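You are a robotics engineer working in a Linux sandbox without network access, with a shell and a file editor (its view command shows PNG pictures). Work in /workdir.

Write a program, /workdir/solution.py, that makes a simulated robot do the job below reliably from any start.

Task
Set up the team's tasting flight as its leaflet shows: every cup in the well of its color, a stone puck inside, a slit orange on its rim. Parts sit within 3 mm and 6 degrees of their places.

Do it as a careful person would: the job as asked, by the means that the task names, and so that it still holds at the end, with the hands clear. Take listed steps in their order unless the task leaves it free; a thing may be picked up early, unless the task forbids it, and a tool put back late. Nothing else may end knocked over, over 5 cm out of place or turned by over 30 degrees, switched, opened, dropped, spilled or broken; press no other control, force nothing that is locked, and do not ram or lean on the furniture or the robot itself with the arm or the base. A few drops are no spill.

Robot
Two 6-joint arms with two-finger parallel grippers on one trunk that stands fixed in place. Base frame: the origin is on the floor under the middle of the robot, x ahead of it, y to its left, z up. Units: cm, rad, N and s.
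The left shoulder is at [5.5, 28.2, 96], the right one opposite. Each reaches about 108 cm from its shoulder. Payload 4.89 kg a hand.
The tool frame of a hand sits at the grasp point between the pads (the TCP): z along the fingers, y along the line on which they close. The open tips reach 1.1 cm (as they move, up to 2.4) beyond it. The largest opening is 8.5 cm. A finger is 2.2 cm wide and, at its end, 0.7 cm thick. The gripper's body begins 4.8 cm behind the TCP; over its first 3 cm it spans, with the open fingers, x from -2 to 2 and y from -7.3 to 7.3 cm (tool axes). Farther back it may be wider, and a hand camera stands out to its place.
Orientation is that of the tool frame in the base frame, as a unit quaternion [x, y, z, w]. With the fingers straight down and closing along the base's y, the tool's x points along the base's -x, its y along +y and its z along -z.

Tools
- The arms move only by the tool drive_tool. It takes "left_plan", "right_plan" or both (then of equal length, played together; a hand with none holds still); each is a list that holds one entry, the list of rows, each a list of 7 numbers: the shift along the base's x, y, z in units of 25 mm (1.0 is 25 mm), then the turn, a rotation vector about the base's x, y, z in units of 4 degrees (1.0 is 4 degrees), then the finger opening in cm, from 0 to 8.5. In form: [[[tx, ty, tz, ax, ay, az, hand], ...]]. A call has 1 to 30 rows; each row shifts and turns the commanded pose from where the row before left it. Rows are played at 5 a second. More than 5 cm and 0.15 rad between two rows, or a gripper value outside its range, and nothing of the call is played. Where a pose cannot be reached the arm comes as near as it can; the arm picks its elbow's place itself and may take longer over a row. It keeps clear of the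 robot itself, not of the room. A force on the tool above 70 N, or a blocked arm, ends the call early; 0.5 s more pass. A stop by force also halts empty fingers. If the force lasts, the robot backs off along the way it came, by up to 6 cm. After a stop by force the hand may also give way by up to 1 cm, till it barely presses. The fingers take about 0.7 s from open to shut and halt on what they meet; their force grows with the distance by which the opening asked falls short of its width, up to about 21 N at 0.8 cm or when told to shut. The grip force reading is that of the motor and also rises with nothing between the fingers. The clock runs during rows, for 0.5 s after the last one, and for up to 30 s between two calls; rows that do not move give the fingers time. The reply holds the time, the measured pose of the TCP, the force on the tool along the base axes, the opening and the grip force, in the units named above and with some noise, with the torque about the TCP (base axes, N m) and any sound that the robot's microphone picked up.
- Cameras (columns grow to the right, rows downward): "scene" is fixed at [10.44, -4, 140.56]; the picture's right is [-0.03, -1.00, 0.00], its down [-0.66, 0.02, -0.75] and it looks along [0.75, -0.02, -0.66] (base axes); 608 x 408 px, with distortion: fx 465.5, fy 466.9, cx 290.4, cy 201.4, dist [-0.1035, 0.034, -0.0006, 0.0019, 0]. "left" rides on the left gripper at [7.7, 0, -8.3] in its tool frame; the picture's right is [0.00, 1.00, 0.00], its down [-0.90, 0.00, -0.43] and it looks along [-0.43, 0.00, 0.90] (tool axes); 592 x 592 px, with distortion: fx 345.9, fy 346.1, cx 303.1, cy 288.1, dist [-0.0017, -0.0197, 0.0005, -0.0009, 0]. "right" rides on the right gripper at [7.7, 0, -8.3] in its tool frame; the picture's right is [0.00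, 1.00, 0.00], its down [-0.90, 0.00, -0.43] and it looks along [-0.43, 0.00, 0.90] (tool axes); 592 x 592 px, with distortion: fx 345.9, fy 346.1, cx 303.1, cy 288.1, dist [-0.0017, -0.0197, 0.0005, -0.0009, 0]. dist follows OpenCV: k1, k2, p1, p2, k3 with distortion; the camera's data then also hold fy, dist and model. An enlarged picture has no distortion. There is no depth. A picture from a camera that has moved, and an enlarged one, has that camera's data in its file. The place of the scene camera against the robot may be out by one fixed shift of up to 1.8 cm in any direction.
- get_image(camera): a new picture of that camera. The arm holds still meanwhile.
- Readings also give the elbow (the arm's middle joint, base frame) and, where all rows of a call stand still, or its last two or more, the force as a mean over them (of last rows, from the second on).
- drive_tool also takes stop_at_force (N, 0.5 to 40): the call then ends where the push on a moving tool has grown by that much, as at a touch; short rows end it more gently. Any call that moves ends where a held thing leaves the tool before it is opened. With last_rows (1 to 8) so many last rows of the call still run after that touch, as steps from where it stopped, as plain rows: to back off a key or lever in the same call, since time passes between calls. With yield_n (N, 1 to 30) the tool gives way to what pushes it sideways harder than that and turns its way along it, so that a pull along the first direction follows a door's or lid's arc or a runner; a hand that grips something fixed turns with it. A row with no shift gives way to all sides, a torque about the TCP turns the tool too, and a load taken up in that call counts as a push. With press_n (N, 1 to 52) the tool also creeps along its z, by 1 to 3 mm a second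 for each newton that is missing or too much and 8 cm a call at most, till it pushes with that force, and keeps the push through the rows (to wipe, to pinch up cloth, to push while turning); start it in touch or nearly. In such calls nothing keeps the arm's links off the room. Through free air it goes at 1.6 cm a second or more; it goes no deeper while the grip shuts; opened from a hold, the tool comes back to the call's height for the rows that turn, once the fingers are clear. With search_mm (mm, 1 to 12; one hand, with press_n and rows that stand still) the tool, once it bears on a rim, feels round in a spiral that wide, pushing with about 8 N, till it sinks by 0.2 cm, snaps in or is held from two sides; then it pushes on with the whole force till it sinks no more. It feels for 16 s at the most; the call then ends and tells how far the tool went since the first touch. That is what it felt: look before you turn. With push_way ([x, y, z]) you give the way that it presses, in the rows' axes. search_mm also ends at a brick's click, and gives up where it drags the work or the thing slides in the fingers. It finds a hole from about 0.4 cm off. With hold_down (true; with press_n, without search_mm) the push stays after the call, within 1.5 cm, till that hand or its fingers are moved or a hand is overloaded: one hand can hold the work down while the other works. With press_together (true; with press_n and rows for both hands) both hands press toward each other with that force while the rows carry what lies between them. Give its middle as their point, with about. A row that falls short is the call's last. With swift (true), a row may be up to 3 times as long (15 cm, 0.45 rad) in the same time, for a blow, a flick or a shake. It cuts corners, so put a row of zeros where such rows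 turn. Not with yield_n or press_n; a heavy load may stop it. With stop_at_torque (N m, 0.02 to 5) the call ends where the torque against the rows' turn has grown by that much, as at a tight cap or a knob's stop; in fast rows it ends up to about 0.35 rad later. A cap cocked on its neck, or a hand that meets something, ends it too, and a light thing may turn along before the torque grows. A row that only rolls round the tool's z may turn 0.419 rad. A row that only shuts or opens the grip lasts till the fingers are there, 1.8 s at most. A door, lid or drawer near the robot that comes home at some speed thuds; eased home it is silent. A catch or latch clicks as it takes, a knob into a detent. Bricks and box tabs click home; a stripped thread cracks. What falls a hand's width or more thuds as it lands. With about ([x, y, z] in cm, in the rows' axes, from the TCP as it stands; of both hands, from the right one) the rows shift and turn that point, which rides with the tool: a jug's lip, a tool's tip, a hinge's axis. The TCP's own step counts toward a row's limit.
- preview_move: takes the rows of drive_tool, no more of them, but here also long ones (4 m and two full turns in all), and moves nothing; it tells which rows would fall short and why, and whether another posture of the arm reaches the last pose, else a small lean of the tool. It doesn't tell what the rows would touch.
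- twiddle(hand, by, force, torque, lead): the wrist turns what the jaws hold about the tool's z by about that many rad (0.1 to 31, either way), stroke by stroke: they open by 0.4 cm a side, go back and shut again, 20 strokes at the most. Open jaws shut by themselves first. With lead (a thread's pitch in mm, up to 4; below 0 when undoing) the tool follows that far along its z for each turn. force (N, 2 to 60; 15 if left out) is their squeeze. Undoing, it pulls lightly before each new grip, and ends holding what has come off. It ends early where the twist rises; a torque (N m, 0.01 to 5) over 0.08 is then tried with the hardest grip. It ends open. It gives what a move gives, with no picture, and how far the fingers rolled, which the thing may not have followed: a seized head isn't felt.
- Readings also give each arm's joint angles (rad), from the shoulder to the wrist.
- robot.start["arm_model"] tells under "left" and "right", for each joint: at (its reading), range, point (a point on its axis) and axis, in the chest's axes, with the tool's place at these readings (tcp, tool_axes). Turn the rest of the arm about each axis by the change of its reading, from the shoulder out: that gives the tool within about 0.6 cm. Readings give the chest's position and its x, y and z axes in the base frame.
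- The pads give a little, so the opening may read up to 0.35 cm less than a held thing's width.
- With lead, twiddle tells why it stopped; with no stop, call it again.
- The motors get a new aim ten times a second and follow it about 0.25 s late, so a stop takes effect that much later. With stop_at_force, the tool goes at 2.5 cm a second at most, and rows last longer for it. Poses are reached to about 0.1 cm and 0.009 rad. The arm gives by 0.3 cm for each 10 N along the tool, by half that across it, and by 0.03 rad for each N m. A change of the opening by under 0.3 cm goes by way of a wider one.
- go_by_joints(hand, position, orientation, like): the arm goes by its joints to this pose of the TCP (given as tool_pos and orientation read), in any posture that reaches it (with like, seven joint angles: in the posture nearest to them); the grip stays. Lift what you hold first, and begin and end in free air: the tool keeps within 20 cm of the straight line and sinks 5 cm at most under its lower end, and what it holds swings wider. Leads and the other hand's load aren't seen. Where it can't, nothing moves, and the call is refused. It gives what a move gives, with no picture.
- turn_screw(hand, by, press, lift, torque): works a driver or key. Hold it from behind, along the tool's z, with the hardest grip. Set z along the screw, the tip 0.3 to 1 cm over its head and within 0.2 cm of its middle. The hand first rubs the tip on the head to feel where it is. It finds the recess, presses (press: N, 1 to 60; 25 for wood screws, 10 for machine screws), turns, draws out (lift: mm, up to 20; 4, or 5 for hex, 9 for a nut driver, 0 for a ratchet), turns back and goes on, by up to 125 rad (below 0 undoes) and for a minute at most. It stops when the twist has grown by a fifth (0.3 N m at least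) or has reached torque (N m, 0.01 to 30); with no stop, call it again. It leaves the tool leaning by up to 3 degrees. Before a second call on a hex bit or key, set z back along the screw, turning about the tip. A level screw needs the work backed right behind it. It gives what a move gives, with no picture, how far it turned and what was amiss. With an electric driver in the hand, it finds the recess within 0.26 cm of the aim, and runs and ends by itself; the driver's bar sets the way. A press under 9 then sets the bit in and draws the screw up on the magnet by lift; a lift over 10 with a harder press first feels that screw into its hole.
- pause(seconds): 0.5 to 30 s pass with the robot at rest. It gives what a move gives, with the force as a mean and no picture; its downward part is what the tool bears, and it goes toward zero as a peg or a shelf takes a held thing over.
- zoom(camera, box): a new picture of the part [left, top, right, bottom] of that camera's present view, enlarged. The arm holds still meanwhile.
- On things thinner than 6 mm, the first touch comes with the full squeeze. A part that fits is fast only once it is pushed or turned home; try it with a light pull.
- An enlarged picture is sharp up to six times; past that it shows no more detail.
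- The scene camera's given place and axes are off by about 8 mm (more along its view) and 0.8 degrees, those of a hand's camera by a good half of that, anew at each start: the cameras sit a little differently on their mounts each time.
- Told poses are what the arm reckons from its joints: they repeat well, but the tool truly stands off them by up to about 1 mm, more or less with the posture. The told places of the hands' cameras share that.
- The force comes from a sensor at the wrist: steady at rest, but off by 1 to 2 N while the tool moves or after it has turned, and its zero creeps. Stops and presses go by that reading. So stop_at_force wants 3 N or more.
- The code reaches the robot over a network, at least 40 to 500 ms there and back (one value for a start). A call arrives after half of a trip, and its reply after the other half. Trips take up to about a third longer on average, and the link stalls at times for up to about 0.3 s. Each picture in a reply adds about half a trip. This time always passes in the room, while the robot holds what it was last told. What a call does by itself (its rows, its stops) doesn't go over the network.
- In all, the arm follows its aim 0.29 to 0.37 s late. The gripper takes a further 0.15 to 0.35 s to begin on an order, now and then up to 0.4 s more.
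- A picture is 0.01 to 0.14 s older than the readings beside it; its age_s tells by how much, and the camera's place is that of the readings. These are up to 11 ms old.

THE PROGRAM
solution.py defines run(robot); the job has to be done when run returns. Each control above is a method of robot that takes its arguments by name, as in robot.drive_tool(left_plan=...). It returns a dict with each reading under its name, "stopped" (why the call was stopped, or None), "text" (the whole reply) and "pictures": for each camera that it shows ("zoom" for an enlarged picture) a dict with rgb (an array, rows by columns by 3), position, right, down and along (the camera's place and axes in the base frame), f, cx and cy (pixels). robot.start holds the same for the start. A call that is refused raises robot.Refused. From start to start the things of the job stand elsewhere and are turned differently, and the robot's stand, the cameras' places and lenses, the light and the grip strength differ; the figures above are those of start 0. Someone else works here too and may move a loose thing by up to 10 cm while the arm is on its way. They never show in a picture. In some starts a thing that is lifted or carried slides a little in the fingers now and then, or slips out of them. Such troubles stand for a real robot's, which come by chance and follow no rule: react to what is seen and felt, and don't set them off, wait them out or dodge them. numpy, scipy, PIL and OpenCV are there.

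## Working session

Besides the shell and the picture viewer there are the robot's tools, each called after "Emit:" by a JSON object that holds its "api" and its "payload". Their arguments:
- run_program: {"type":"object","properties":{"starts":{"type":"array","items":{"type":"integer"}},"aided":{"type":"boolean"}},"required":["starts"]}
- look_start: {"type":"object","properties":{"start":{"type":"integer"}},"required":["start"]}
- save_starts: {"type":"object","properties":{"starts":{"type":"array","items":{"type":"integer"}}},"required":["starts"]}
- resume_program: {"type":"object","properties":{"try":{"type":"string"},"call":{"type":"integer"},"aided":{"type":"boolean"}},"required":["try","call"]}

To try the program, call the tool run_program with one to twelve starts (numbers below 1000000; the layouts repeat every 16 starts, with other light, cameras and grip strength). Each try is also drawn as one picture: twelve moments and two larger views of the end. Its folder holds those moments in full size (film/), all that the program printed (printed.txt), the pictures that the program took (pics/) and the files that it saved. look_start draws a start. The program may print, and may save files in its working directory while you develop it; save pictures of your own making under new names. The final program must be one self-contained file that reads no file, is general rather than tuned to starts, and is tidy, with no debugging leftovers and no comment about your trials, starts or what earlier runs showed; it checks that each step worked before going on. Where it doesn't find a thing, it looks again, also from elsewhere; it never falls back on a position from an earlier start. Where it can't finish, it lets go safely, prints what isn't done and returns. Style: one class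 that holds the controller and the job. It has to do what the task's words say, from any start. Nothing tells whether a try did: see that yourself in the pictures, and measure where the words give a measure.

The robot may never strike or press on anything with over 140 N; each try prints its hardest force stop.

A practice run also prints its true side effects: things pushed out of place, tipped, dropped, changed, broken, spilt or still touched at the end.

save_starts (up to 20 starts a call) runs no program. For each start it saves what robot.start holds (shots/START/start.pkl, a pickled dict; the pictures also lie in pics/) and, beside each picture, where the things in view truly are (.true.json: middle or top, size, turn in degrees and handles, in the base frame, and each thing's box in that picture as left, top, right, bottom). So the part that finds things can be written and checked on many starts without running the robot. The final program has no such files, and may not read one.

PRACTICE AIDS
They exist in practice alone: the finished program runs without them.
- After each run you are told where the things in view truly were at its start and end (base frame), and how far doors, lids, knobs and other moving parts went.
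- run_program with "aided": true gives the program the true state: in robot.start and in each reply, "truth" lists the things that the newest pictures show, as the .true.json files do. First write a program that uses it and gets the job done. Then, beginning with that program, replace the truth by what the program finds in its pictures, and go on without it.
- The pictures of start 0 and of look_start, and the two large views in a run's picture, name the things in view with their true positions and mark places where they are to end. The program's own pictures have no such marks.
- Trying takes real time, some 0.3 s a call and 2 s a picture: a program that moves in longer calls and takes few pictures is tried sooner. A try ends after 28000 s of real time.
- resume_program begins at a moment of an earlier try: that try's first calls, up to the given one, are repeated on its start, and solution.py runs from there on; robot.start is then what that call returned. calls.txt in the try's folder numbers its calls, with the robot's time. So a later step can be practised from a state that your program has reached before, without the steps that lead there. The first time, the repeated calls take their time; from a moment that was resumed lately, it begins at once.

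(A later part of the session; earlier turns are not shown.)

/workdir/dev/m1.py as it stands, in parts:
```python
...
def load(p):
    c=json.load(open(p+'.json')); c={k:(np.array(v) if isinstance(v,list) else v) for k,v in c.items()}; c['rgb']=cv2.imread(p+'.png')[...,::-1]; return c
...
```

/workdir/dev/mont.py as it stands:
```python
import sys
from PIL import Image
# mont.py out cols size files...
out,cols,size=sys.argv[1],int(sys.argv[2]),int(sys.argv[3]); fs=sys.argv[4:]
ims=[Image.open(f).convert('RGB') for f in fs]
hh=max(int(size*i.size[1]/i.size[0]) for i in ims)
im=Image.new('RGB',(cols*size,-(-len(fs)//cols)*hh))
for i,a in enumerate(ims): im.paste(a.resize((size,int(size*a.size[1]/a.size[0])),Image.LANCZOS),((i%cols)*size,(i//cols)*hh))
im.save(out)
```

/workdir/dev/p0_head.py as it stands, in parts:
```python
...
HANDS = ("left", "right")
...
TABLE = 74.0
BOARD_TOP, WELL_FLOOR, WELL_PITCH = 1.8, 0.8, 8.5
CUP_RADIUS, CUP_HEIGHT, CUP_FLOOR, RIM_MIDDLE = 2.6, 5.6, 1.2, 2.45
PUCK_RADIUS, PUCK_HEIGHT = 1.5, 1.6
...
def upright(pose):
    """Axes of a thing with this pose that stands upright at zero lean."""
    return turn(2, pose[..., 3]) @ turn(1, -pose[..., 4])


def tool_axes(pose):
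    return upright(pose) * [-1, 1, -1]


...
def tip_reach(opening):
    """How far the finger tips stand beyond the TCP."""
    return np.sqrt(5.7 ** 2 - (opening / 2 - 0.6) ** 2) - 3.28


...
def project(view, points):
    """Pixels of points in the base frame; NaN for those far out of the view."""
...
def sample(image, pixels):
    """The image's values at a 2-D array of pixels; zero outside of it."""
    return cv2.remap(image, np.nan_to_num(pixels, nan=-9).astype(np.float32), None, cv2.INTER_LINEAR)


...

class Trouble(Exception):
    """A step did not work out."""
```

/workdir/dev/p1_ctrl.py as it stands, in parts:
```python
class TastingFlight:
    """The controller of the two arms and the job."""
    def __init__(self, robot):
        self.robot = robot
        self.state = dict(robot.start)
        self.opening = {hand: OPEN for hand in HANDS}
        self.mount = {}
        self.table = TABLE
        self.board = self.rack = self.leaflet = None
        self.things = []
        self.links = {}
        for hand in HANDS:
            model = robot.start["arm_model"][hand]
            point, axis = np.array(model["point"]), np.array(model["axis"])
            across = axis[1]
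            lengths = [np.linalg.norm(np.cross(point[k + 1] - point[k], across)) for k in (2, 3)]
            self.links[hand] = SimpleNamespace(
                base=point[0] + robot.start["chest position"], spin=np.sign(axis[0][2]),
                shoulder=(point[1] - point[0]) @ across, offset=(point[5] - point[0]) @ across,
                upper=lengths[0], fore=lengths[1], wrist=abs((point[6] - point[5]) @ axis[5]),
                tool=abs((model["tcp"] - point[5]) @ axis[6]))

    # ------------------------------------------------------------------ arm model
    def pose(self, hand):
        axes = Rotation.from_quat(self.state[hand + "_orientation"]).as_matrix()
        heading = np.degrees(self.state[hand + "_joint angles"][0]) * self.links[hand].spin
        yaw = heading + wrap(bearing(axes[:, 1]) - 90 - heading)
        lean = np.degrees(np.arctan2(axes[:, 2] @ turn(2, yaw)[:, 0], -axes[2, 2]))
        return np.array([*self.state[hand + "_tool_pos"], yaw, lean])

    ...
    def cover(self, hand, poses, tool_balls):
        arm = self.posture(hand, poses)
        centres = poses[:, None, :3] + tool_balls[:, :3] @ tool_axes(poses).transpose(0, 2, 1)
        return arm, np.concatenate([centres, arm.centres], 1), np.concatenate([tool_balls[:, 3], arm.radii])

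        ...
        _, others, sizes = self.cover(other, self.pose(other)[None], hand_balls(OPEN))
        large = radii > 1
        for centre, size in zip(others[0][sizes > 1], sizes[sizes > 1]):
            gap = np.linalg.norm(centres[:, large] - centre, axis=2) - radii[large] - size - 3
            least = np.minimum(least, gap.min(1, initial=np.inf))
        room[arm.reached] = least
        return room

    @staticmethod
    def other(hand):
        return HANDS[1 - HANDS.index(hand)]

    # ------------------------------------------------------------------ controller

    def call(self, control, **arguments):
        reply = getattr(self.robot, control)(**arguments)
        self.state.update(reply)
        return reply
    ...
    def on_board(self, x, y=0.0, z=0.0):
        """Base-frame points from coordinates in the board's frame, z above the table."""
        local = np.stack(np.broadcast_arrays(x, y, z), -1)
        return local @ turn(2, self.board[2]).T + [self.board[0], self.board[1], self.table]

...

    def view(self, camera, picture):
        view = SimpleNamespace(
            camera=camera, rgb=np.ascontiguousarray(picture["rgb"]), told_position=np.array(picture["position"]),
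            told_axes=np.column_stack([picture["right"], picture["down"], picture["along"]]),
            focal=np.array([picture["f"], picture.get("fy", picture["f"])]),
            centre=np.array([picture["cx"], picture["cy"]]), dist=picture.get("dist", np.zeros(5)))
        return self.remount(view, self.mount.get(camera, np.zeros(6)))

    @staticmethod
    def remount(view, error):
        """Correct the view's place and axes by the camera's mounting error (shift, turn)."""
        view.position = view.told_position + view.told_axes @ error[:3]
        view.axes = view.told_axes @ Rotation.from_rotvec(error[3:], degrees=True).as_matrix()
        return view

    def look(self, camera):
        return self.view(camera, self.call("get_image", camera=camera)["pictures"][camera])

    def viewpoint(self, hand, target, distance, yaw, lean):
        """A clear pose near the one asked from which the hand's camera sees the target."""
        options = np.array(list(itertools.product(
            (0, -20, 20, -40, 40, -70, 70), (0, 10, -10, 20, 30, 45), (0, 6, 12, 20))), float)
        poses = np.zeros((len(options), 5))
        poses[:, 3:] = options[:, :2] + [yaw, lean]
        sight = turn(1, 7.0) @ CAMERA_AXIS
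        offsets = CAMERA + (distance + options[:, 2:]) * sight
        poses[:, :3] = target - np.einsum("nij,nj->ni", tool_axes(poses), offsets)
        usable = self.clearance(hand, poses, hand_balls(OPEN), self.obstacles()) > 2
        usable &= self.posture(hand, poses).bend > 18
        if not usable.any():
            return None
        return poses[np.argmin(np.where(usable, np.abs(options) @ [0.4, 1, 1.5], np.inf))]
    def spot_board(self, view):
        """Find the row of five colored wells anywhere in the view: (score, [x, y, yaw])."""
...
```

```bash
cd /workdir
cat > dev/common.py <<'E'
import sys,pickle,glob,numpy as np,cv2,os
sys.path.insert(0,'/workdir/dev')
src=''.join(open(f).read() for f in sorted(glob.glob('/workdir/dev/p[0-9]_*.py')))
exec(compile(src,'flight','exec'))
np.set_printoptions(precision=2,suppress=True,linewidth=200)
class FakeRobot:
    class Refused(Exception): pass
    def __init__(s,start): s.start=start
def surveys(only=None):
    for p in sorted(glob.glob('/workdir/runs/008_start*/survey.pkl')):
        n=int(p.split('start')[-1].split('/')[0])
        if only and n not in only: continue
        yield n,pickle.load(open(p,'rb'))
def montage(ims,cols,path,scale=1):
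    h=max(i.shape[0] for i in ims); w=max(i.shape[1] for i in ims); out=np.zeros((-(-len(ims)//cols)*h,cols*w,3),np.uint8)
    for k,i in enumerate(ims):
        if i.ndim==2: i=np.repeat(i[...,None],3,2)
        out[k//cols*h:k//cols*h+i.shape[0],k%cols*w:k%cols*w+i.shape[1]]=i
    if scale!=1: out=cv2.resize(out,None,fx=scale,fy=scale,interpolation=cv2.INTER_AREA if scale<1 else cv2.INTER_CUBIC)
    cv2.imwrite(path,out[...,::-1])
E
cat > dev/t1.py <<'E'
from common import *
ims=[]
for n,d in surveys([18,11]):
    for v in d['views'][1:]:
        R=Rotation.from_quat(v.state[v.camera+'_orientation']).as_matrix()
        M=R.T@v.told_axes
        N=np.column_stack([[0,1,0],[-.9027,0,-.4302],[-.4302,0,.9027]])
        print(n,v.camera,v.pose,R.T@(v.told_position-v.pose[:3]),v.told_position-v.pose[:3]-R@[7.7,0,-8.28],Rotation.from_matrix(M@N.T).as_rotvec(degrees=True))
    ims+=[v.rgb for v in d['views'][6:10]]
montage(ims,4,'pics/a.png',.75)
E
python3 dev/t1.py
```

```text
11 left [ 61.93  -1.25 106.    45.83  -9.76] [ 7.75  0.   -8.37] [-0.03 -0.03  0.09] [-0.05  0.14  0.09]
11 left [ 67.6  -23.75 101.8    6.27  19.83] [ 7.69 -0.02 -8.33] [-0.01 -0.02  0.05] [-0.03  0.13  0.04]
11 left [ 69.58 -14.79  90.33  38.28  -0.11] [ 7.73  0.03 -8.32] [-0.04  0.01  0.04] [-0.01  0.04  0.1 ]
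11 left [ 66.42 -11.42  89.67 -41.49  15.28] [ 7.68 -0.05 -8.33] [-0.03 -0.05  0.05] [0.08 0.09 0.06]
11 left [  70.27  -14.01   90.31 -121.18   -0.1 ] [ 7.64 -0.02 -8.34] [-0.05 -0.04  0.06] [ 0.02 -0.06  0.05]
11 right [ 61.94  -1.15 106.04  45.86 -10.04] [ 7.59  0.01 -8.21] [ 0.06  0.08 -0.09] [-0.1  -0.    0.08]
11 right [ 83.58 -22.15 105.98  66.08 -10.03] [ 7.55  0.03 -8.24] [ 0.03  0.14 -0.06] [-0.02  0.06  0.15]
11 right [ 70.16 -15.01  90.43 103.49   0.03] [ 7.59 -0.1  -8.21] [ 0.07  0.13 -0.07] [-0.18 -0.03  0.13]
11 right [ 65.63 -16.29  89.62  23.2   15.19] [ 7.56  0.06 -8.22] [ 0.11  0.11 -0.02] [-0.04  0.06 -0.  ]
11 right [ 69.7  -14.12  90.46 -56.82  -0.15] [ 7.74  0.13 -8.18] [ 0.09  0.11 -0.1 ] [ 0.1   0.06 -0.01]
18 left [ 63.37  -3.9  105.97  44.09 -10.02] [ 7.71 -0.05 -8.39] [ 0.04 -0.04  0.11] [ 0.07  0.03 -0.08]
18 left [ 69.9  -18.45 101.76 -25.89  20.03] [ 7.63  0.01 -8.33] [ 0.05 -0.02  0.07] [ 0.14  0.06 -0.14]
18 left [ 70.66 -17.76  90.33  37.56   0.18] [ 7.7  -0.04 -8.32] [ 0.02 -0.03  0.04] [-0.01  0.04  0.11]
18 left [ 67.42 -14.17  89.67 -42.6   15.  ] [ 7.59 -0.03 -8.29] [ 0.06 -0.09  0.03] [ 0.05  0.02 -0.13]
18 left [  71.31  -17.12   90.26 -122.51   -0.2 ] [ 7.65  0.04 -8.35] [ 0.01 -0.07  0.07] [ 0.04 -0.04 -0.07]
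18 right [ 63.42  -3.95 106.04  44.12 -10.04] [ 7.7   0.15 -8.22] [-0.11  0.1  -0.06] [ 0.02 -0.    0.03]
18 right [ 84.31 -25.54 106.04  44.11 -10.  ] [ 7.62  0.14 -8.24] [-0.05  0.15 -0.05] [-0.02  0.09  0.01]
18 right [ 71.07 -18.03  90.39 100.39  -0.07] [ 7.58  0.05 -8.21] [-0.07  0.11 -0.07] [-0.12  0.02 -0.04]
18 right [ 66.65 -19.14  89.64  20.71  15.1 ] [ 7.78  0.12 -8.24] [-0.1   0.09 -0.06] [ 0.01  0.14 -0.1 ]
18 right [ 70.66 -17.08  90.37 -59.18  -0.45] [ 7.83 -0.02 -8.2 ] [-0.08  0.1  -0.08] [ 0.06 -0.08 -0.05]
```

View /workdir/pics/a.png

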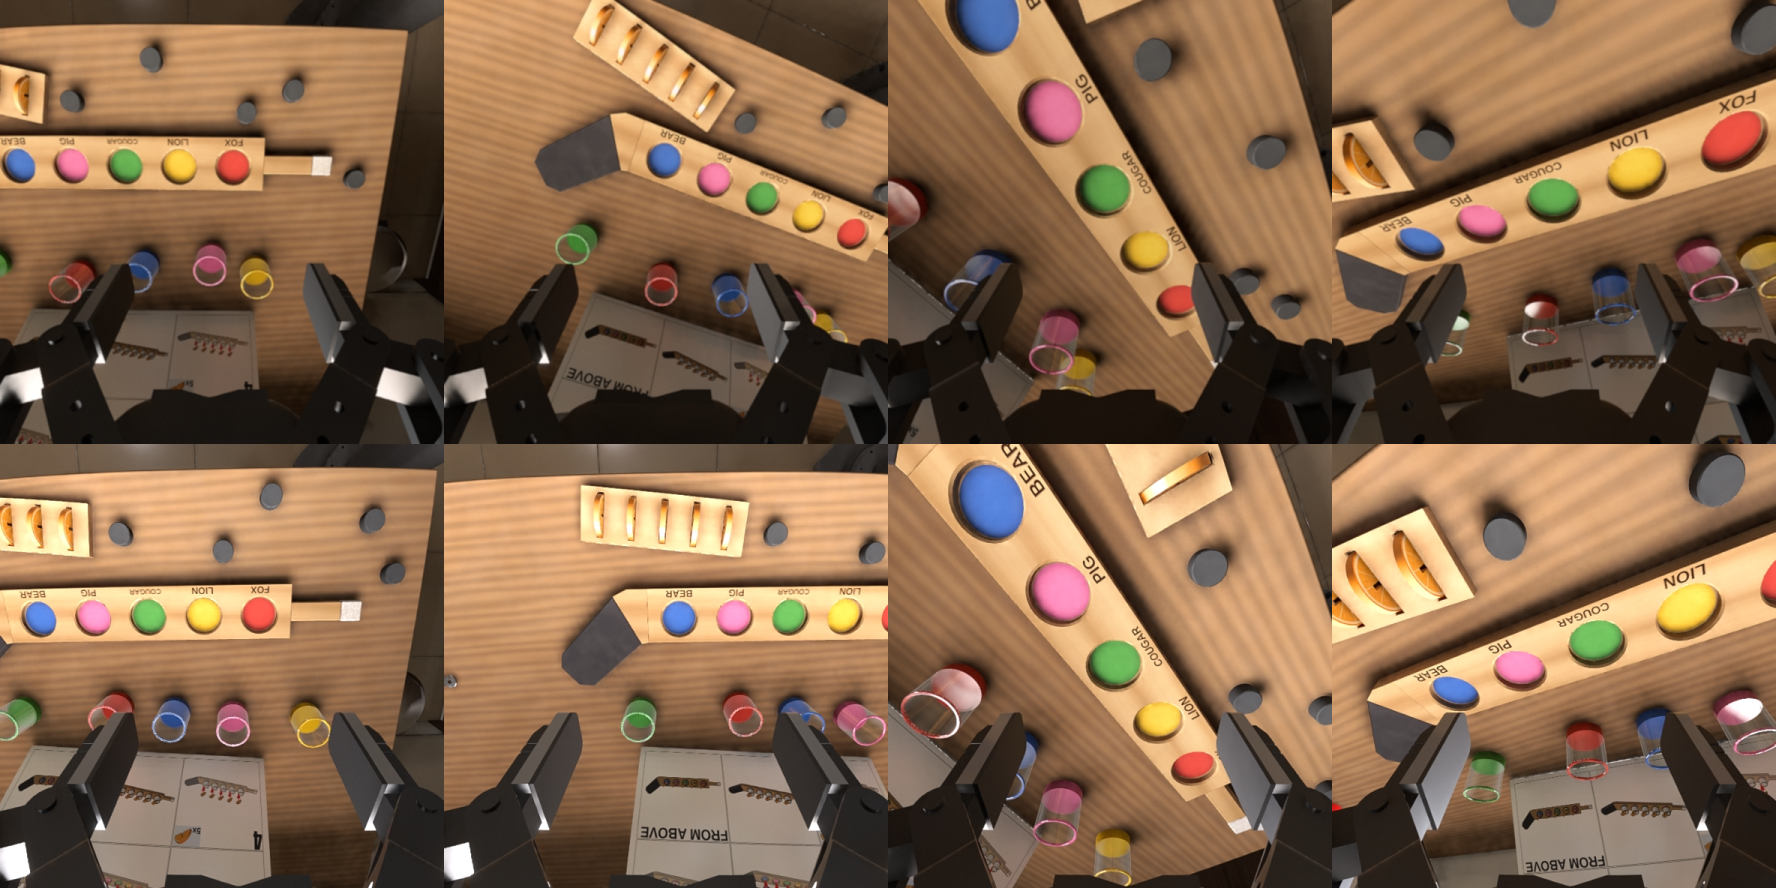

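```bash
cd /workdir
python3 - <<'E'
s=open('dev/p0_head.py').read()
s=s.replace('''class Trouble(Exception):''','''def edge_field(view, blur):
    """The color gradient's outer product (xx, xy, yy) at each pixel; zero where the hand hides the view."""
    if blur not in view.fields:
        lab = cv2.cvtColor(view.rgb.astype(np.float32) / 255, cv2.COLOR_RGB2Lab) * np.float32([0.8, 1, 1])
        lab = cv2.GaussianBlur(lab, (0, 0), blur)
        gx, gy = (cv2.Scharr(lab, -1, k, 1 - k, scale=blur / 32) for k in (1, 0))
        view.fields[blur] = np.dstack([(gx * gx).sum(2), (gx * gy).sum(2), (gy * gy).sum(2), view.clear])
    return view.fields[blur]


def circle(radius, z, count=48, eye=None, facing=0):
    """Points and tangents of a level circle; with facing, of its half toward (+1) or away from (-1) the eye."""
    angle = np.linspace(0, 2 * np.pi, count, endpoint=False)
    out = np.column_stack([np.cos(angle), np.sin(angle), np.zeros(count)])
    lines = np.hstack([out * radius + [0, 0, z], np.cross([0, 0, 1], out)])
    return lines[facing * (out @ eye - radius) > 0] if facing else lines


def segment(start, end, count):
    start, end = np.array(start, float), np.array(end, float)
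    points = start + (np.arange(count)[:, None] + 0.5) / count * (end - start)
    return np.hstack([points, np.tile((end - start) / np.linalg.norm(end - start), (count, 1))])


def through(lines, eye, radius, z):
    """Which of the points are seen through a level round opening."""
    points = lines[:, :3]
    crossing = points + (eye - points) * ((z - points[:, 2:]) / (eye[2] - points[:, 2:]))
    return np.hypot(crossing[:, 0], crossing[:, 1]) < radius


def well_outline(eye):
    floor = circle(G['disc'], G['floor'], 64)
    wall = circle(G['wall'], G['walltop'], 64)
    return np.vstack([floor[through(floor, eye, G['wall'] - 0.05, G['walltop'])], wall, circle(G['top'], G['topz'], 32)])


def puck_outline(eye):
    return np.vstack([circle(PUCK_RADIUS, G['puckz'], 64, eye, -1), circle(PUCK_RADIUS - G['puckc'], PUCK_HEIGHT, 48, eye, 1),
                      circle(PUCK_RADIUS, G['puckb'], 48, eye, 1)])


def cup_outline(eye):
    return np.vstack([circle(G['rimo'], CUP_HEIGHT, 64), circle(G['rimi'], CUP_HEIGHT, 64),
                      circle(G['baser'], G['basez'], 64), circle(G['footr'], 0, 48, eye, 1)])


G = dict(disc=2.63, floor=0.8, wall=2.8, walltop=1.6, top=3.0, topz=1.8, puckz=1.5, puckc=0.1, puckb=0.1, rimo=2.6, rimi=2.3,
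         baser=2.45, basez=1.2, footr=2.35)


def edge_response(view, lines, poses, blur):
    """Edge strength across and along the lines for each pose, and whether each point is in view."""
    axes = upright(poses).transpose(0, 2, 1)
    pixels = project(view, poses[:, None, :3] + lines[:, :3] @ axes)
    middle = len(poses) // 2
    along = project(view, poses[middle, :3] + (lines[:, :3] + 0.05 * lines[:, 3:]) @ axes[middle]) - pixels[middle]
    tx, ty = np.nan_to_num(along / np.linalg.norm(along, axis=1, keepdims=True)).T
    xx, xy, yy, seen = np.moveaxis(sample(edge_field(view, blur), pixels), 2, 0)
    across = np.maximum(xx * ty * ty - 2 * xy * tx * ty + yy * tx * tx, 0)
    return across, np.maximum(xx + yy - across, 0), seen > 0.99


def fit_outline(views, outline, pose, spans):
    """The pose within the spans at which the outline lies best on the pictures' edges.

    Returns the pose, the share of its visible points that lie on an edge, and the share that is visible.
    """
    pose, spans = np.array(pose, float), np.array(spans, float)
    scale = max(view.focal[0] / np.linalg.norm(view.position - pose[:3]) for view in views)
    free = np.count_nonzero(spans)
    fine = 1.5 / scale * np.array([1, 1, 1, 15, 15])
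    counts = np.minimum(np.ceil(spans / fine), (0, 60, 22, 8, 4, 3)[free]).astype(int)
    steps = spans / np.maximum(counts, 1)
    while True:
        blur = float(np.clip(np.round((steps / fine).max()), 1, 6))
        offsets = np.stack(np.meshgrid(*[np.arange(-n, n + 1) for n in counts], indexing="ij"), -1).reshape(-1, 5)
        poses = pose + offsets * steps
        total, responses = 0, []
        for view in views:
            lines = outline((view.position - pose[:3]) @ upright(pose))
            across, along, seen = edge_response(view, lines, poses, blur)
            strength = across ** 0.25 - 0.5 * along ** 0.25
            total = total + np.where(seen, strength, np.mean(strength[seen]) if seen.any() else 0).sum(1)
            responses.append(((across > 6 * along + 0.5) & seen, seen))
        best = np.argmax(total - 1e-6 * np.abs(offsets).sum(1))
        pose = poses[best]
        if (steps / fine).max() < 0.08:
            hits, seen = (np.concatenate([response[k][best] for response in responses]) for k in (0, 1))
            return pose, hits.sum() / max(seen.sum(), 1), seen.mean()
        counts, steps = np.minimum(counts, 3 if free < 4 else 2), steps / 2


class Trouble(Exception):''')
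open('dev/p0_head.py','w').write(s)
s=open('dev/p1_ctrl.py').read()
a=s.index("    def view(self, camera, picture):"); b=s.index("    @staticmethod\n    def remount")
s=s[:a]+'''    def view(self, camera, picture):
        axes = np.column_stack([picture["right"], picture["down"], picture["along"]])
        view = SimpleNamespace(
            camera=camera, rgb=np.ascontiguousarray(picture["rgb"]), fields={},
            told_position=np.array(picture["position"]), told_axes=axes,
            focal=np.array([picture["f"], picture.get("fy", picture["f"])]),
            centre=np.array([picture["cx"], picture["cy"]]), dist=picture.get("dist", np.zeros(5)),
            clear=np.ones(picture["rgb"].shape[:2], np.float32))
        if camera in HANDS:
            view.told_position = self.state[camera + "_tool_pos"] + axes @ self.links[camera].lever
        self.remount(view, self.mount.get(camera, np.zeros(6)))
        if camera in HANDS:
            self.hide_hand(view)
        return view

    def hide_hand(self, view):
        """Mark the pixels that the hand's own fingers and body cover."""
        pose, opening = self.pose(view.camera), self.state[view.camera + "_finger_gap"]
        tip, half = tip_reach(opening), opening / 2
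        margin = 0.1 if view.camera in self.mount else 0.6
        parts = [((-1.1, 1.1), (half, half + 0.8), (tip - 3.8, tip)),
                 ((-0.8, 0.8), (half + 0.5, half + 1.5), (tip - 5, tip - 1.5)),
                 ((-1.6, 1.6), (half + 0.4, half + 3.2), (-7, tip - 3.6)),
                 ((-2, 2), (0, 7.3), (-7.5, -4.8)), ((-3.2, 3.2), (0, 2.2), (-7.5, -5.4))]
        for part, side in itertools.product(parts, (-1, 1)):
            corners = np.array(list(itertools.product(*[(low - margin, high + margin) for low, high in part])))
            local = (pose[:3] + corners * [1, side, 1] @ tool_axes(pose).T - view.position) @ view.axes
            pixels = view.centre + view.focal * local[:, :2] / np.maximum(local[:, 2:], 0.5)
            cv2.fillConvexPoly(view.clear, cv2.convexHull(pixels.round().astype(np.int32)), 0)

'''+s[b:]
s=s.replace('''                tool=abs((model["tcp"] - point[5]) @ axis[6]))
''','''                tool=abs((model["tcp"] - point[5]) @ axis[6]),
                lever=np.array([camera[key] for key in ("right", "down", "along")])
                @ (camera["position"] - np.array(robot.start[hand + "_tool_pos"])))
''').replace('''            across = axis[1]
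''','''            across, camera = axis[1], robot.start["pictures"][hand]
''')
open('dev/p1_ctrl.py','w').write(s)
E
cat >> dev/common.py <<'E'
def reload_view(f,v):
    if v.camera!='scene': f.state.update(v.state)
    pic=dict(rgb=v.rgb,position=v.told_position,right=v.told_axes[:,0],down=v.told_axes[:,1],along=v.told_axes[:,2],f=v.focal[0],fy=v.focal[1],cx=v.centre[0],cy=v.centre[1],dist=v.dist)
    w=f.view(v.camera,pic); w.state=getattr(v,'state',None); return w
def truth_of(d):
    T={}
    for t in d['truth']:
        for a in t or []: T[(a['name'],tuple(np.round(a['centre'],0)))]=a
    return list(T.values())
def draw(im,view,outline,pose,col=(0,255,255),k=1):
    pose=np.array(pose,float); L=outline((view.position-pose[:3])@upright(pose))
    for u in project(view,pose[:3]+L[:,:3]@upright(pose).T):
        if np.isfinite(u).all(): cv2.circle(im,tuple(np.round((u+.5)*k-.5).astype(int)),0 if k<3 else 1,col,-1)
E
cat > dev/t2.py <<'E'
from common import *
import time
def calibrate(f,hand,views,pitch_free=False,tabsig=0.5):
    mount=np.zeros(6); board=np.array([*f.board,0.,WELL_PITCH])
    def wells(b):
        k=(np.arange(5)-2)*b[4]; return np.column_stack([b[0]+k*np.cos(np.radians(b[2])),b[1]+k*np.sin(np.radians(b[2])),np.full(5,TABLE+b[3])])
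    sc,b=f.spot_board(views[0]); sc2,b2=f.spot_board(views[1]); board[:3]=b if sc>sc2 else b2
    for span in (1.6,.4):
        obs=[]
        for v in views:
            f.remount(v,mount)
            for k,w in enumerate(wells(board)):
                p,q,s=fit_outline([v],well_outline,[*w,0,0],[span,span,0,0,0])
                if s>.85 and q>.5: obs.append((v,k,project(v,p[:3]+[0,0,1.2]),q))
        def res(x):
            for v in views: f.remount(v,x[:6])
            W=wells(x[6:])+[0,0,1.2]
            r=[(project(v,W[k])-u)*np.linalg.norm(v.position-W[k])/v.focal[0]/.05 for v,k,u,q in obs]
            return np.concatenate(r+[x[:3]/.5,x[3:6]/.5,[x[9]/tabsig,(x[10]-WELL_PITCH)/(1 if pitch_free else 1e-3)]])
        s=least_squares(res,np.r_[mount,board],loss='soft_l1',f_scale=1.5); mount,board=s.x[:6],s.x[6:]; r=res(s.x)
    return mount,board,len(obs),np.sqrt(np.mean(r[:-8]**2))*.5,np.mean([o[3] for o in obs])
if __name__=='__main__':
  ims=[]
  for n,d in surveys():
    f=TastingFlight(FakeRobot(d['start']))
    for h in HANDS:
        V=[reload_view(f,v) for v in d['views'] if v.camera==h]; f.board=d['board']; t=time.time()
        m,b,no,rms,q=calibrate(f,h,V,True,.01)
        print(n,h,m,b,no,'rms mm %.2f q %.2f'%(rms,q),round(time.time()-t,1))
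        if n in(18,4) and h=='right':
            f.mount[h]=m; v=reload_view(f,[v for v in d['views'] if v.camera==h][3]); f.board=b[:3]
            im=cv2.resize(v.rgb,None,fx=1.5,fy=1.5,interpolation=cv2.INTER_CUBIC)
            for k in range(5): draw(im,v,well_outline,[*f.on_board((k-2)*b[4]),0,0],k=1.5)
            c,_=cv2.findContours(cv2.resize(v.clear,None,fx=1.5,fy=1.5).astype(np.uint8),cv2.RETR_LIST,cv2.CHAIN_APPROX_NONE); cv2.drawContours(im,c,-1,(255,0,0)); ims.append(im)
  montage(ims,2,'pics/a.png')
E
python3 dev/t2.py
```

```text
10 left [ 0.14 -0.2  -0.01 -0.27 -0.18 -0.16] [ 80.15  -0.12 -90.25  -0.     8.41] 17 rms mm 0.35 q 0.92 1.4
10 right [ 0.04  0.42  0.65 -0.58 -0.08 -0.13] [ 80.13  -0.06 -89.91  -0.     8.42] 18 rms mm 0.42 q 0.91 1.3
11 left [ 0.15  0.28 -0.31 -0.02 -0.37 -0.15] [ 70.8  -14.08 -45.23   0.     8.42] 23 rms mm 0.42 q 0.90 1.3
11 right [ 0.54 -0.31 -1.05 -0.43 -0.47  0.2 ] [ 70.88 -14.23 -45.25   0.     8.4 ] 20 rms mm 0.37 q 0.91 1.2
15 left [ 0.05 -0.06 -0.61  0.19  0.34  0.13] [65.05 45.12 -0.14  0.    8.39] 21 rms mm 0.45 q 0.89 1.3
15 right [-0.07 -0.75 -0.19 -0.18  0.27 -0.14] [65.12 45.13 -0.16  0.    8.41] 22 rms mm 0.33 q 0.91 1.3
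18 left [ 0.1  -0.08 -0.1  -0.18 -0.11  0.37] [ 70.79 -14.11 -45.39   0.     8.42] 19 rms mm 0.38 q 0.89 1.3
18 right [-0.28 -0.06  0.47 -0.35 -0.24  0.07] [ 70.76 -14.07 -45.09   0.     8.41] 19 rms mm 0.63 q 0.91 1.3
19 left [-0.51 -0.23 -1.1   0.38  0.43 -0.03] [ 81.37  -3.51 -45.19   0.     8.4 ] 22 rms mm 0.44 q 0.89 1.3
19 right [-0.11 -0.09 -0.19 -0.77  0.45  0.35] [ 81.37  -3.3  -45.11  -0.     8.41] 18 rms mm 0.43 q 0.92 1.4
21 left [-0.33 -0.13  0.22 -0.08  0.2  -0.32] [ 74.23 -10.56 -45.24   0.     8.41] 22 rms mm 0.42 q 0.89 1.4
21 right [ 0.47 -0.04 -0.67  0.44  0.39  0.06] [ 74.38 -10.54 -45.17  -0.     8.4 ] 18 rms mm 0.34 q 0.92 1.3
24 left [-0.36  0.28  0.12 -0.34  0.65 -0.26] [ 74.37 -10.43 -44.94   0.     8.4 ] 20 rms mm 0.39 q 0.89 1.3
24 right [-0.11  0.13 -0.96 -0.14  0.24 -0.19] [ 74.33 -10.5  -45.15   0.     8.4 ] 20 rms mm 0.41 q 0.90 1.3
4 left [-0.19  0.19  0.34 -0.44  0.76 -0.11] [ 70.82 -14.11 -45.08   0.     8.41] 22 rms mm 0.40 q 0.87 1.4
4 right [ 0.17 -0.19 -0.79 -0.23  0.57  0.16] [ 70.87 -14.07 -45.05   0.     8.39] 20 rms mm 0.40 q 0.90 1.3
```

View /workdir/pics/a.png

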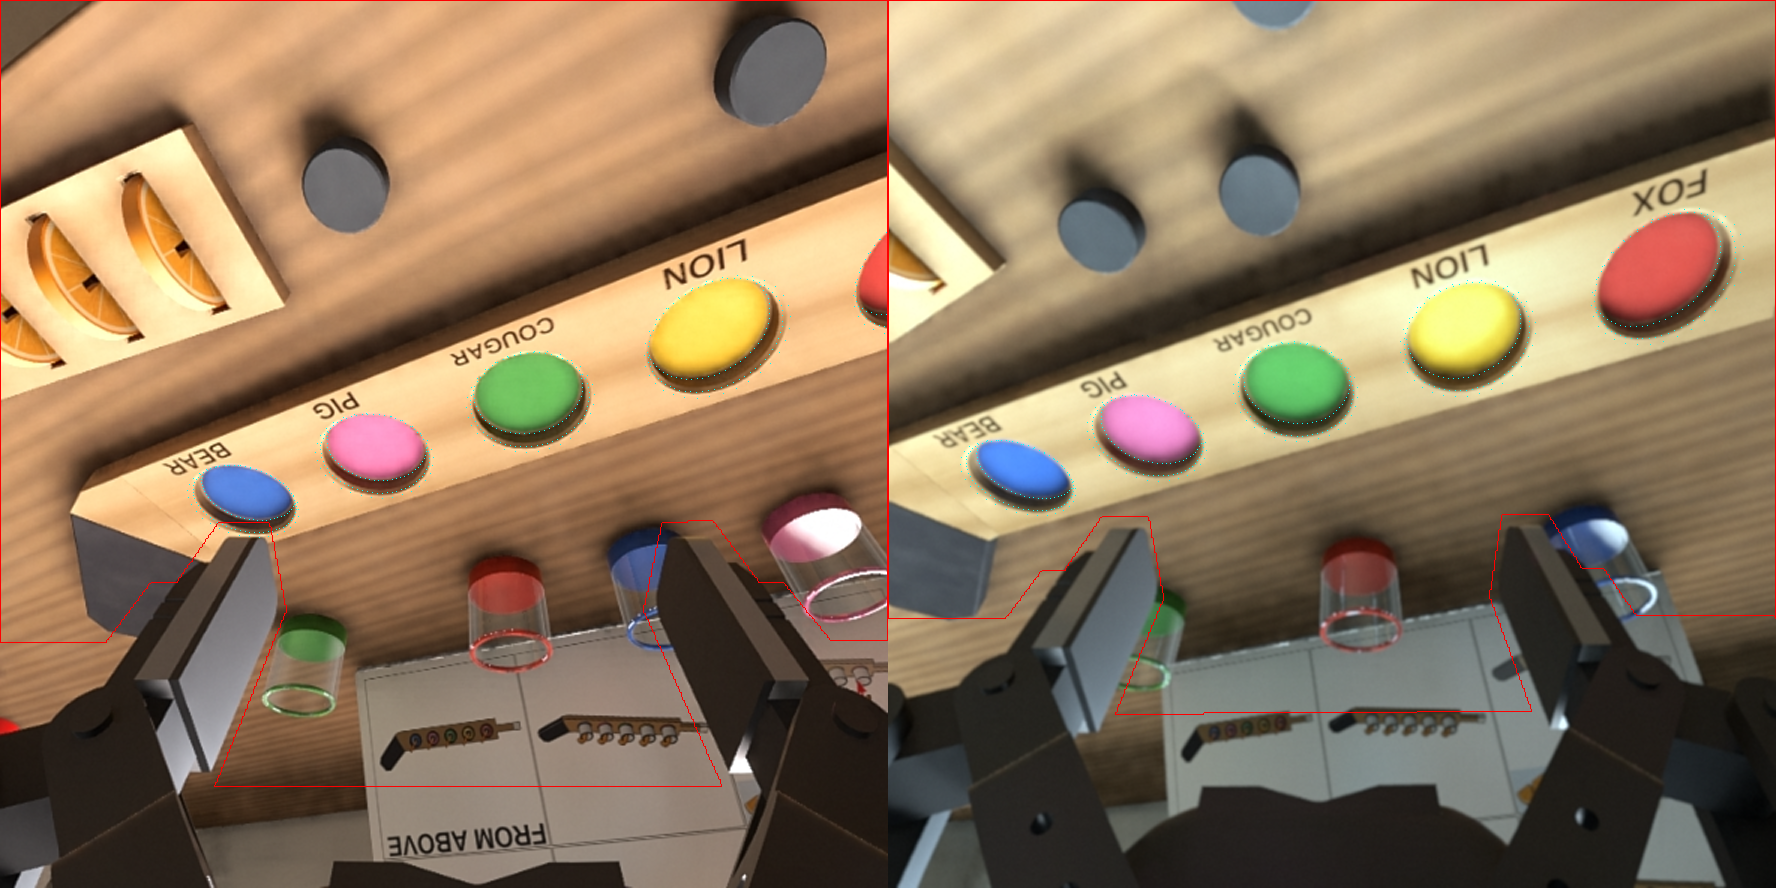

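```bash
cd /workdir; sed -i 's/WELL_PITCH = 1.8, 0.8, 8.5/WELL_PITCH = 1.8, 0.8, 8.4/' dev/p0_head.py; cat > dev/t3.py <<'E'
from t2 import *
import common
G=common.G
def gather():
    items={'well':[],'puck':[],'cup':[]}; errs={'puck':[],'cup':[]}
    for n,d in surveys():
        f=TastingFlight(FakeRobot(d['start'])); T=truth_of(d)
        for h in HANDS:
            V=[reload_view(f,v) for v in d['views'] if v.camera==h]; f.board=d['board']
            m,b,no,rms,q=calibrate(f,h,V,False,.01); f.mount[h]=m; f.board=b[:3]
            V=[reload_view(f,v) for v in d['views'] if v.camera==h]
            for vi,v in enumerate(V):
                L=[('well',well_outline,f.on_board((k-2)*8.4)) for k in range(5)]+[(k,o,np.array([*t['centre'][:2],74.])) for t in T for k,o in(('puck',puck_outline),('cup',cup_outline)) if k in t['name']]
                for k,o,p in L:
                    if np.linalg.norm(v.position-p)>38: continue
                    P,q,s=fit_outline([v],o,[*p,0,0],[.4,.4,0,0,0])
                    if s>.95 and q>.4:
                        items[k].append((v,P))
                        if k!='well':
                            e=P[:2]-p[:2]; u=(p-v.position)[:2]; u/=np.linalg.norm(u); errs[k].append([*e,e@u,q])
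    for k in errs: print(k,len(errs[k]),np.mean(errs[k],0),np.std(errs[k],0))
    return items
def prof(items,radii,zs,facing=0):
    # mean edge strength of circles (r,z)
    out=np.zeros((len(zs),len(radii)))
    for v,P in items:
        eye=v.position-P[:3]
        for i,z in enumerate(zs):
            for j,r in enumerate(radii):
                L=circle(r,z,48,eye,facing)
                if len(L)==0: continue
                a,b,s=edge_response(v,L,P[None],0.6); out[i,j]+=(a**.25-.5*b**.25).mean()
    return out/len(items)
it=gather()
ims=[]
for k,radii,zs in(('well',np.arange(2,3.4,.04),np.arange(0,2.4,.08)),('puck',np.arange(.8,2.2,.04),np.arange(-.4,2,.08)),('cup',np.arange(1.8,3.2,.04),np.arange(-.4,2,.08)),('cup',np.arange(1.8,3.2,.04),np.arange(4.4,6.8,.08))):
    for facing in(1,-1):
        p=prof(it[k][::max(1,len(it[k])//30)],radii,zs,facing)
        from scipy.ndimage import maximum_filter
        pk=np.argwhere((p==maximum_filter(p,3))&(p>.5*p.max())); print(k,facing,[(round(float(radii[j]),2),round(float(zs[i]),2),round(float(p[i,j]),2)) for i,j in pk])
        ims.append(cv2.resize((np.clip(p/p.max(),0,1)**2*255).astype(np.uint8)[::-1],None,fx=7,fy=7,interpolation=cv2.INTER_NEAREST))
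montage(ims,4,'pics/a.png')
E
time python3 dev/t3.py
```

```text
puck 103 [-0.01  0.03 -0.05  0.92] [0.08 0.08 0.07 0.06]
cup 46 [ 0.02  0.03 -0.03  0.9 ] [0.11 0.13 0.14 0.05]
well 1 [(2.72, 1.52, 2.13)]
well -1 [(2.6, 0.72, 1.9), (2.76, 1.52, 1.83), (2.72, 1.68, 1.82)]
puck 1 [(1.48, 0.08, 1.68), (1.44, 1.44, 1.19)]
puck -1 [(1.48, 1.52, 1.84)]
cup 1 [(2.52, 0.08, 1.76), (2.56, 1.28, 1.94)]
cup -1 [(2.6, 1.44, 1.74), (2.24, 1.76, 1.45)]
cup 1 [(2.28, 5.6, 2.02), (2.56, 5.6, 2.07)]
cup -1 [(2.28, 5.6, 2.06), (2.6, 5.6, 2.37)]
real	1m27.063s
user	1m25.256s
sys	0m1.065s
```

```bash
cd /workdir; cat > dev/t4.py <<'E'
from common import *
import json,common
G=common.G
G.update(baser=2.6,basez=1.4,footr=2.55,floor=.7,disc=2.6,wall=2.75,walltop=1.55,puckc=.08)
def load(p):
    c=json.load(open(p+'.json')); rgb=np.ascontiguousarray(cv2.imread(p+'.png')[...,::-1])
    return SimpleNamespace(rgb=rgb,fields={},position=np.array(c['position']),axes=np.column_stack([c['right'],c['down'],c['along']]),focal=np.array([c['f'],c.get('fy',c['f'])]),centre=np.array([c['cx'],c['cy']]),dist=np.array(c.get('dist',[0]*5)),clear=np.ones(rgb.shape[:2],np.float32))
def score(v,o,p,blur=1.5):
    a,b,s=edge_response(v,o(v.position-p[:3]),p[None],blur); return (a**.25-.5*b**.25)[s].mean()
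if __name__=='__main__':
  ims=[]
  for name,o,p,keys in(('008',cup_outline,[96.6,-8.8,74],['rimi','baser','basez','footr']),('020',cup_outline,[82.4,1.7,74],['rimi','baser','basez','footr']),('014',puck_outline,[71.6,-27.7,74],['puckz','puckc','puckb']),('019',well_outline,[74.7,-10.4,74],['disc','floor','wall','walltop','top'])):
    v=load(f'runs/006_start0/pics/{name}_zoom'); p=np.array([*p,0,0.])
    p,q,s=fit_outline([v],o,p,[.8,.8,0,0,0])
    for it in range(4):
        p,q,s=fit_outline([v],o,p,[.3,.3,.3,0,0] if name!='019' else [.1,.1,0,0,0])
        for k in keys:
            c=G[k]+np.arange(-12,13)*.01; sc=[]
            for x in c: G[k]=x; sc.append(score(v,o,p))
            G[k]=c[np.argmax(sc)]
    print(name,p,q,{k:round(float(G[k]),2) for k in keys})
    im=v.rgb.copy()
    L=o(v.position-p[:3])
    for u in project(v,p[:3]+L[:,:3]):
        if np.isfinite(u).all(): cv2.circle(im,tuple(np.round(u).astype(int)),2,(255,0,0),-1)
    ims.append(im)
  montage(ims,4,'pics/a.png',.75)
E
python3 dev/t4.py
```

```text
008 [96.5  -8.98 74.53  0.    0.  ] 0.8791208791208791 {'rimi': 2.33, 'baser': 2.61, 'basez': 1.44, 'footr': 2.49}
020 [82.48  1.78 74.24  0.    0.  ] 0.907608695652174 {'rimi': 2.34, 'baser': 2.63, 'basez': 1.39, 'footr': 2.57}
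014 [ 71.51 -28.01  74.47   0.     0.  ] 0.9487179487179487 {'puckz': 1.51, 'puckc': 0.06, 'puckb': -0.04}
019 [ 74.76 -10.29  74.     0.     0.  ] 0.9767441860465116 {'disc': 2.54, 'floor': 0.9, 'wall': 2.71, 'walltop': 1.62, 'top': 2.93}
```

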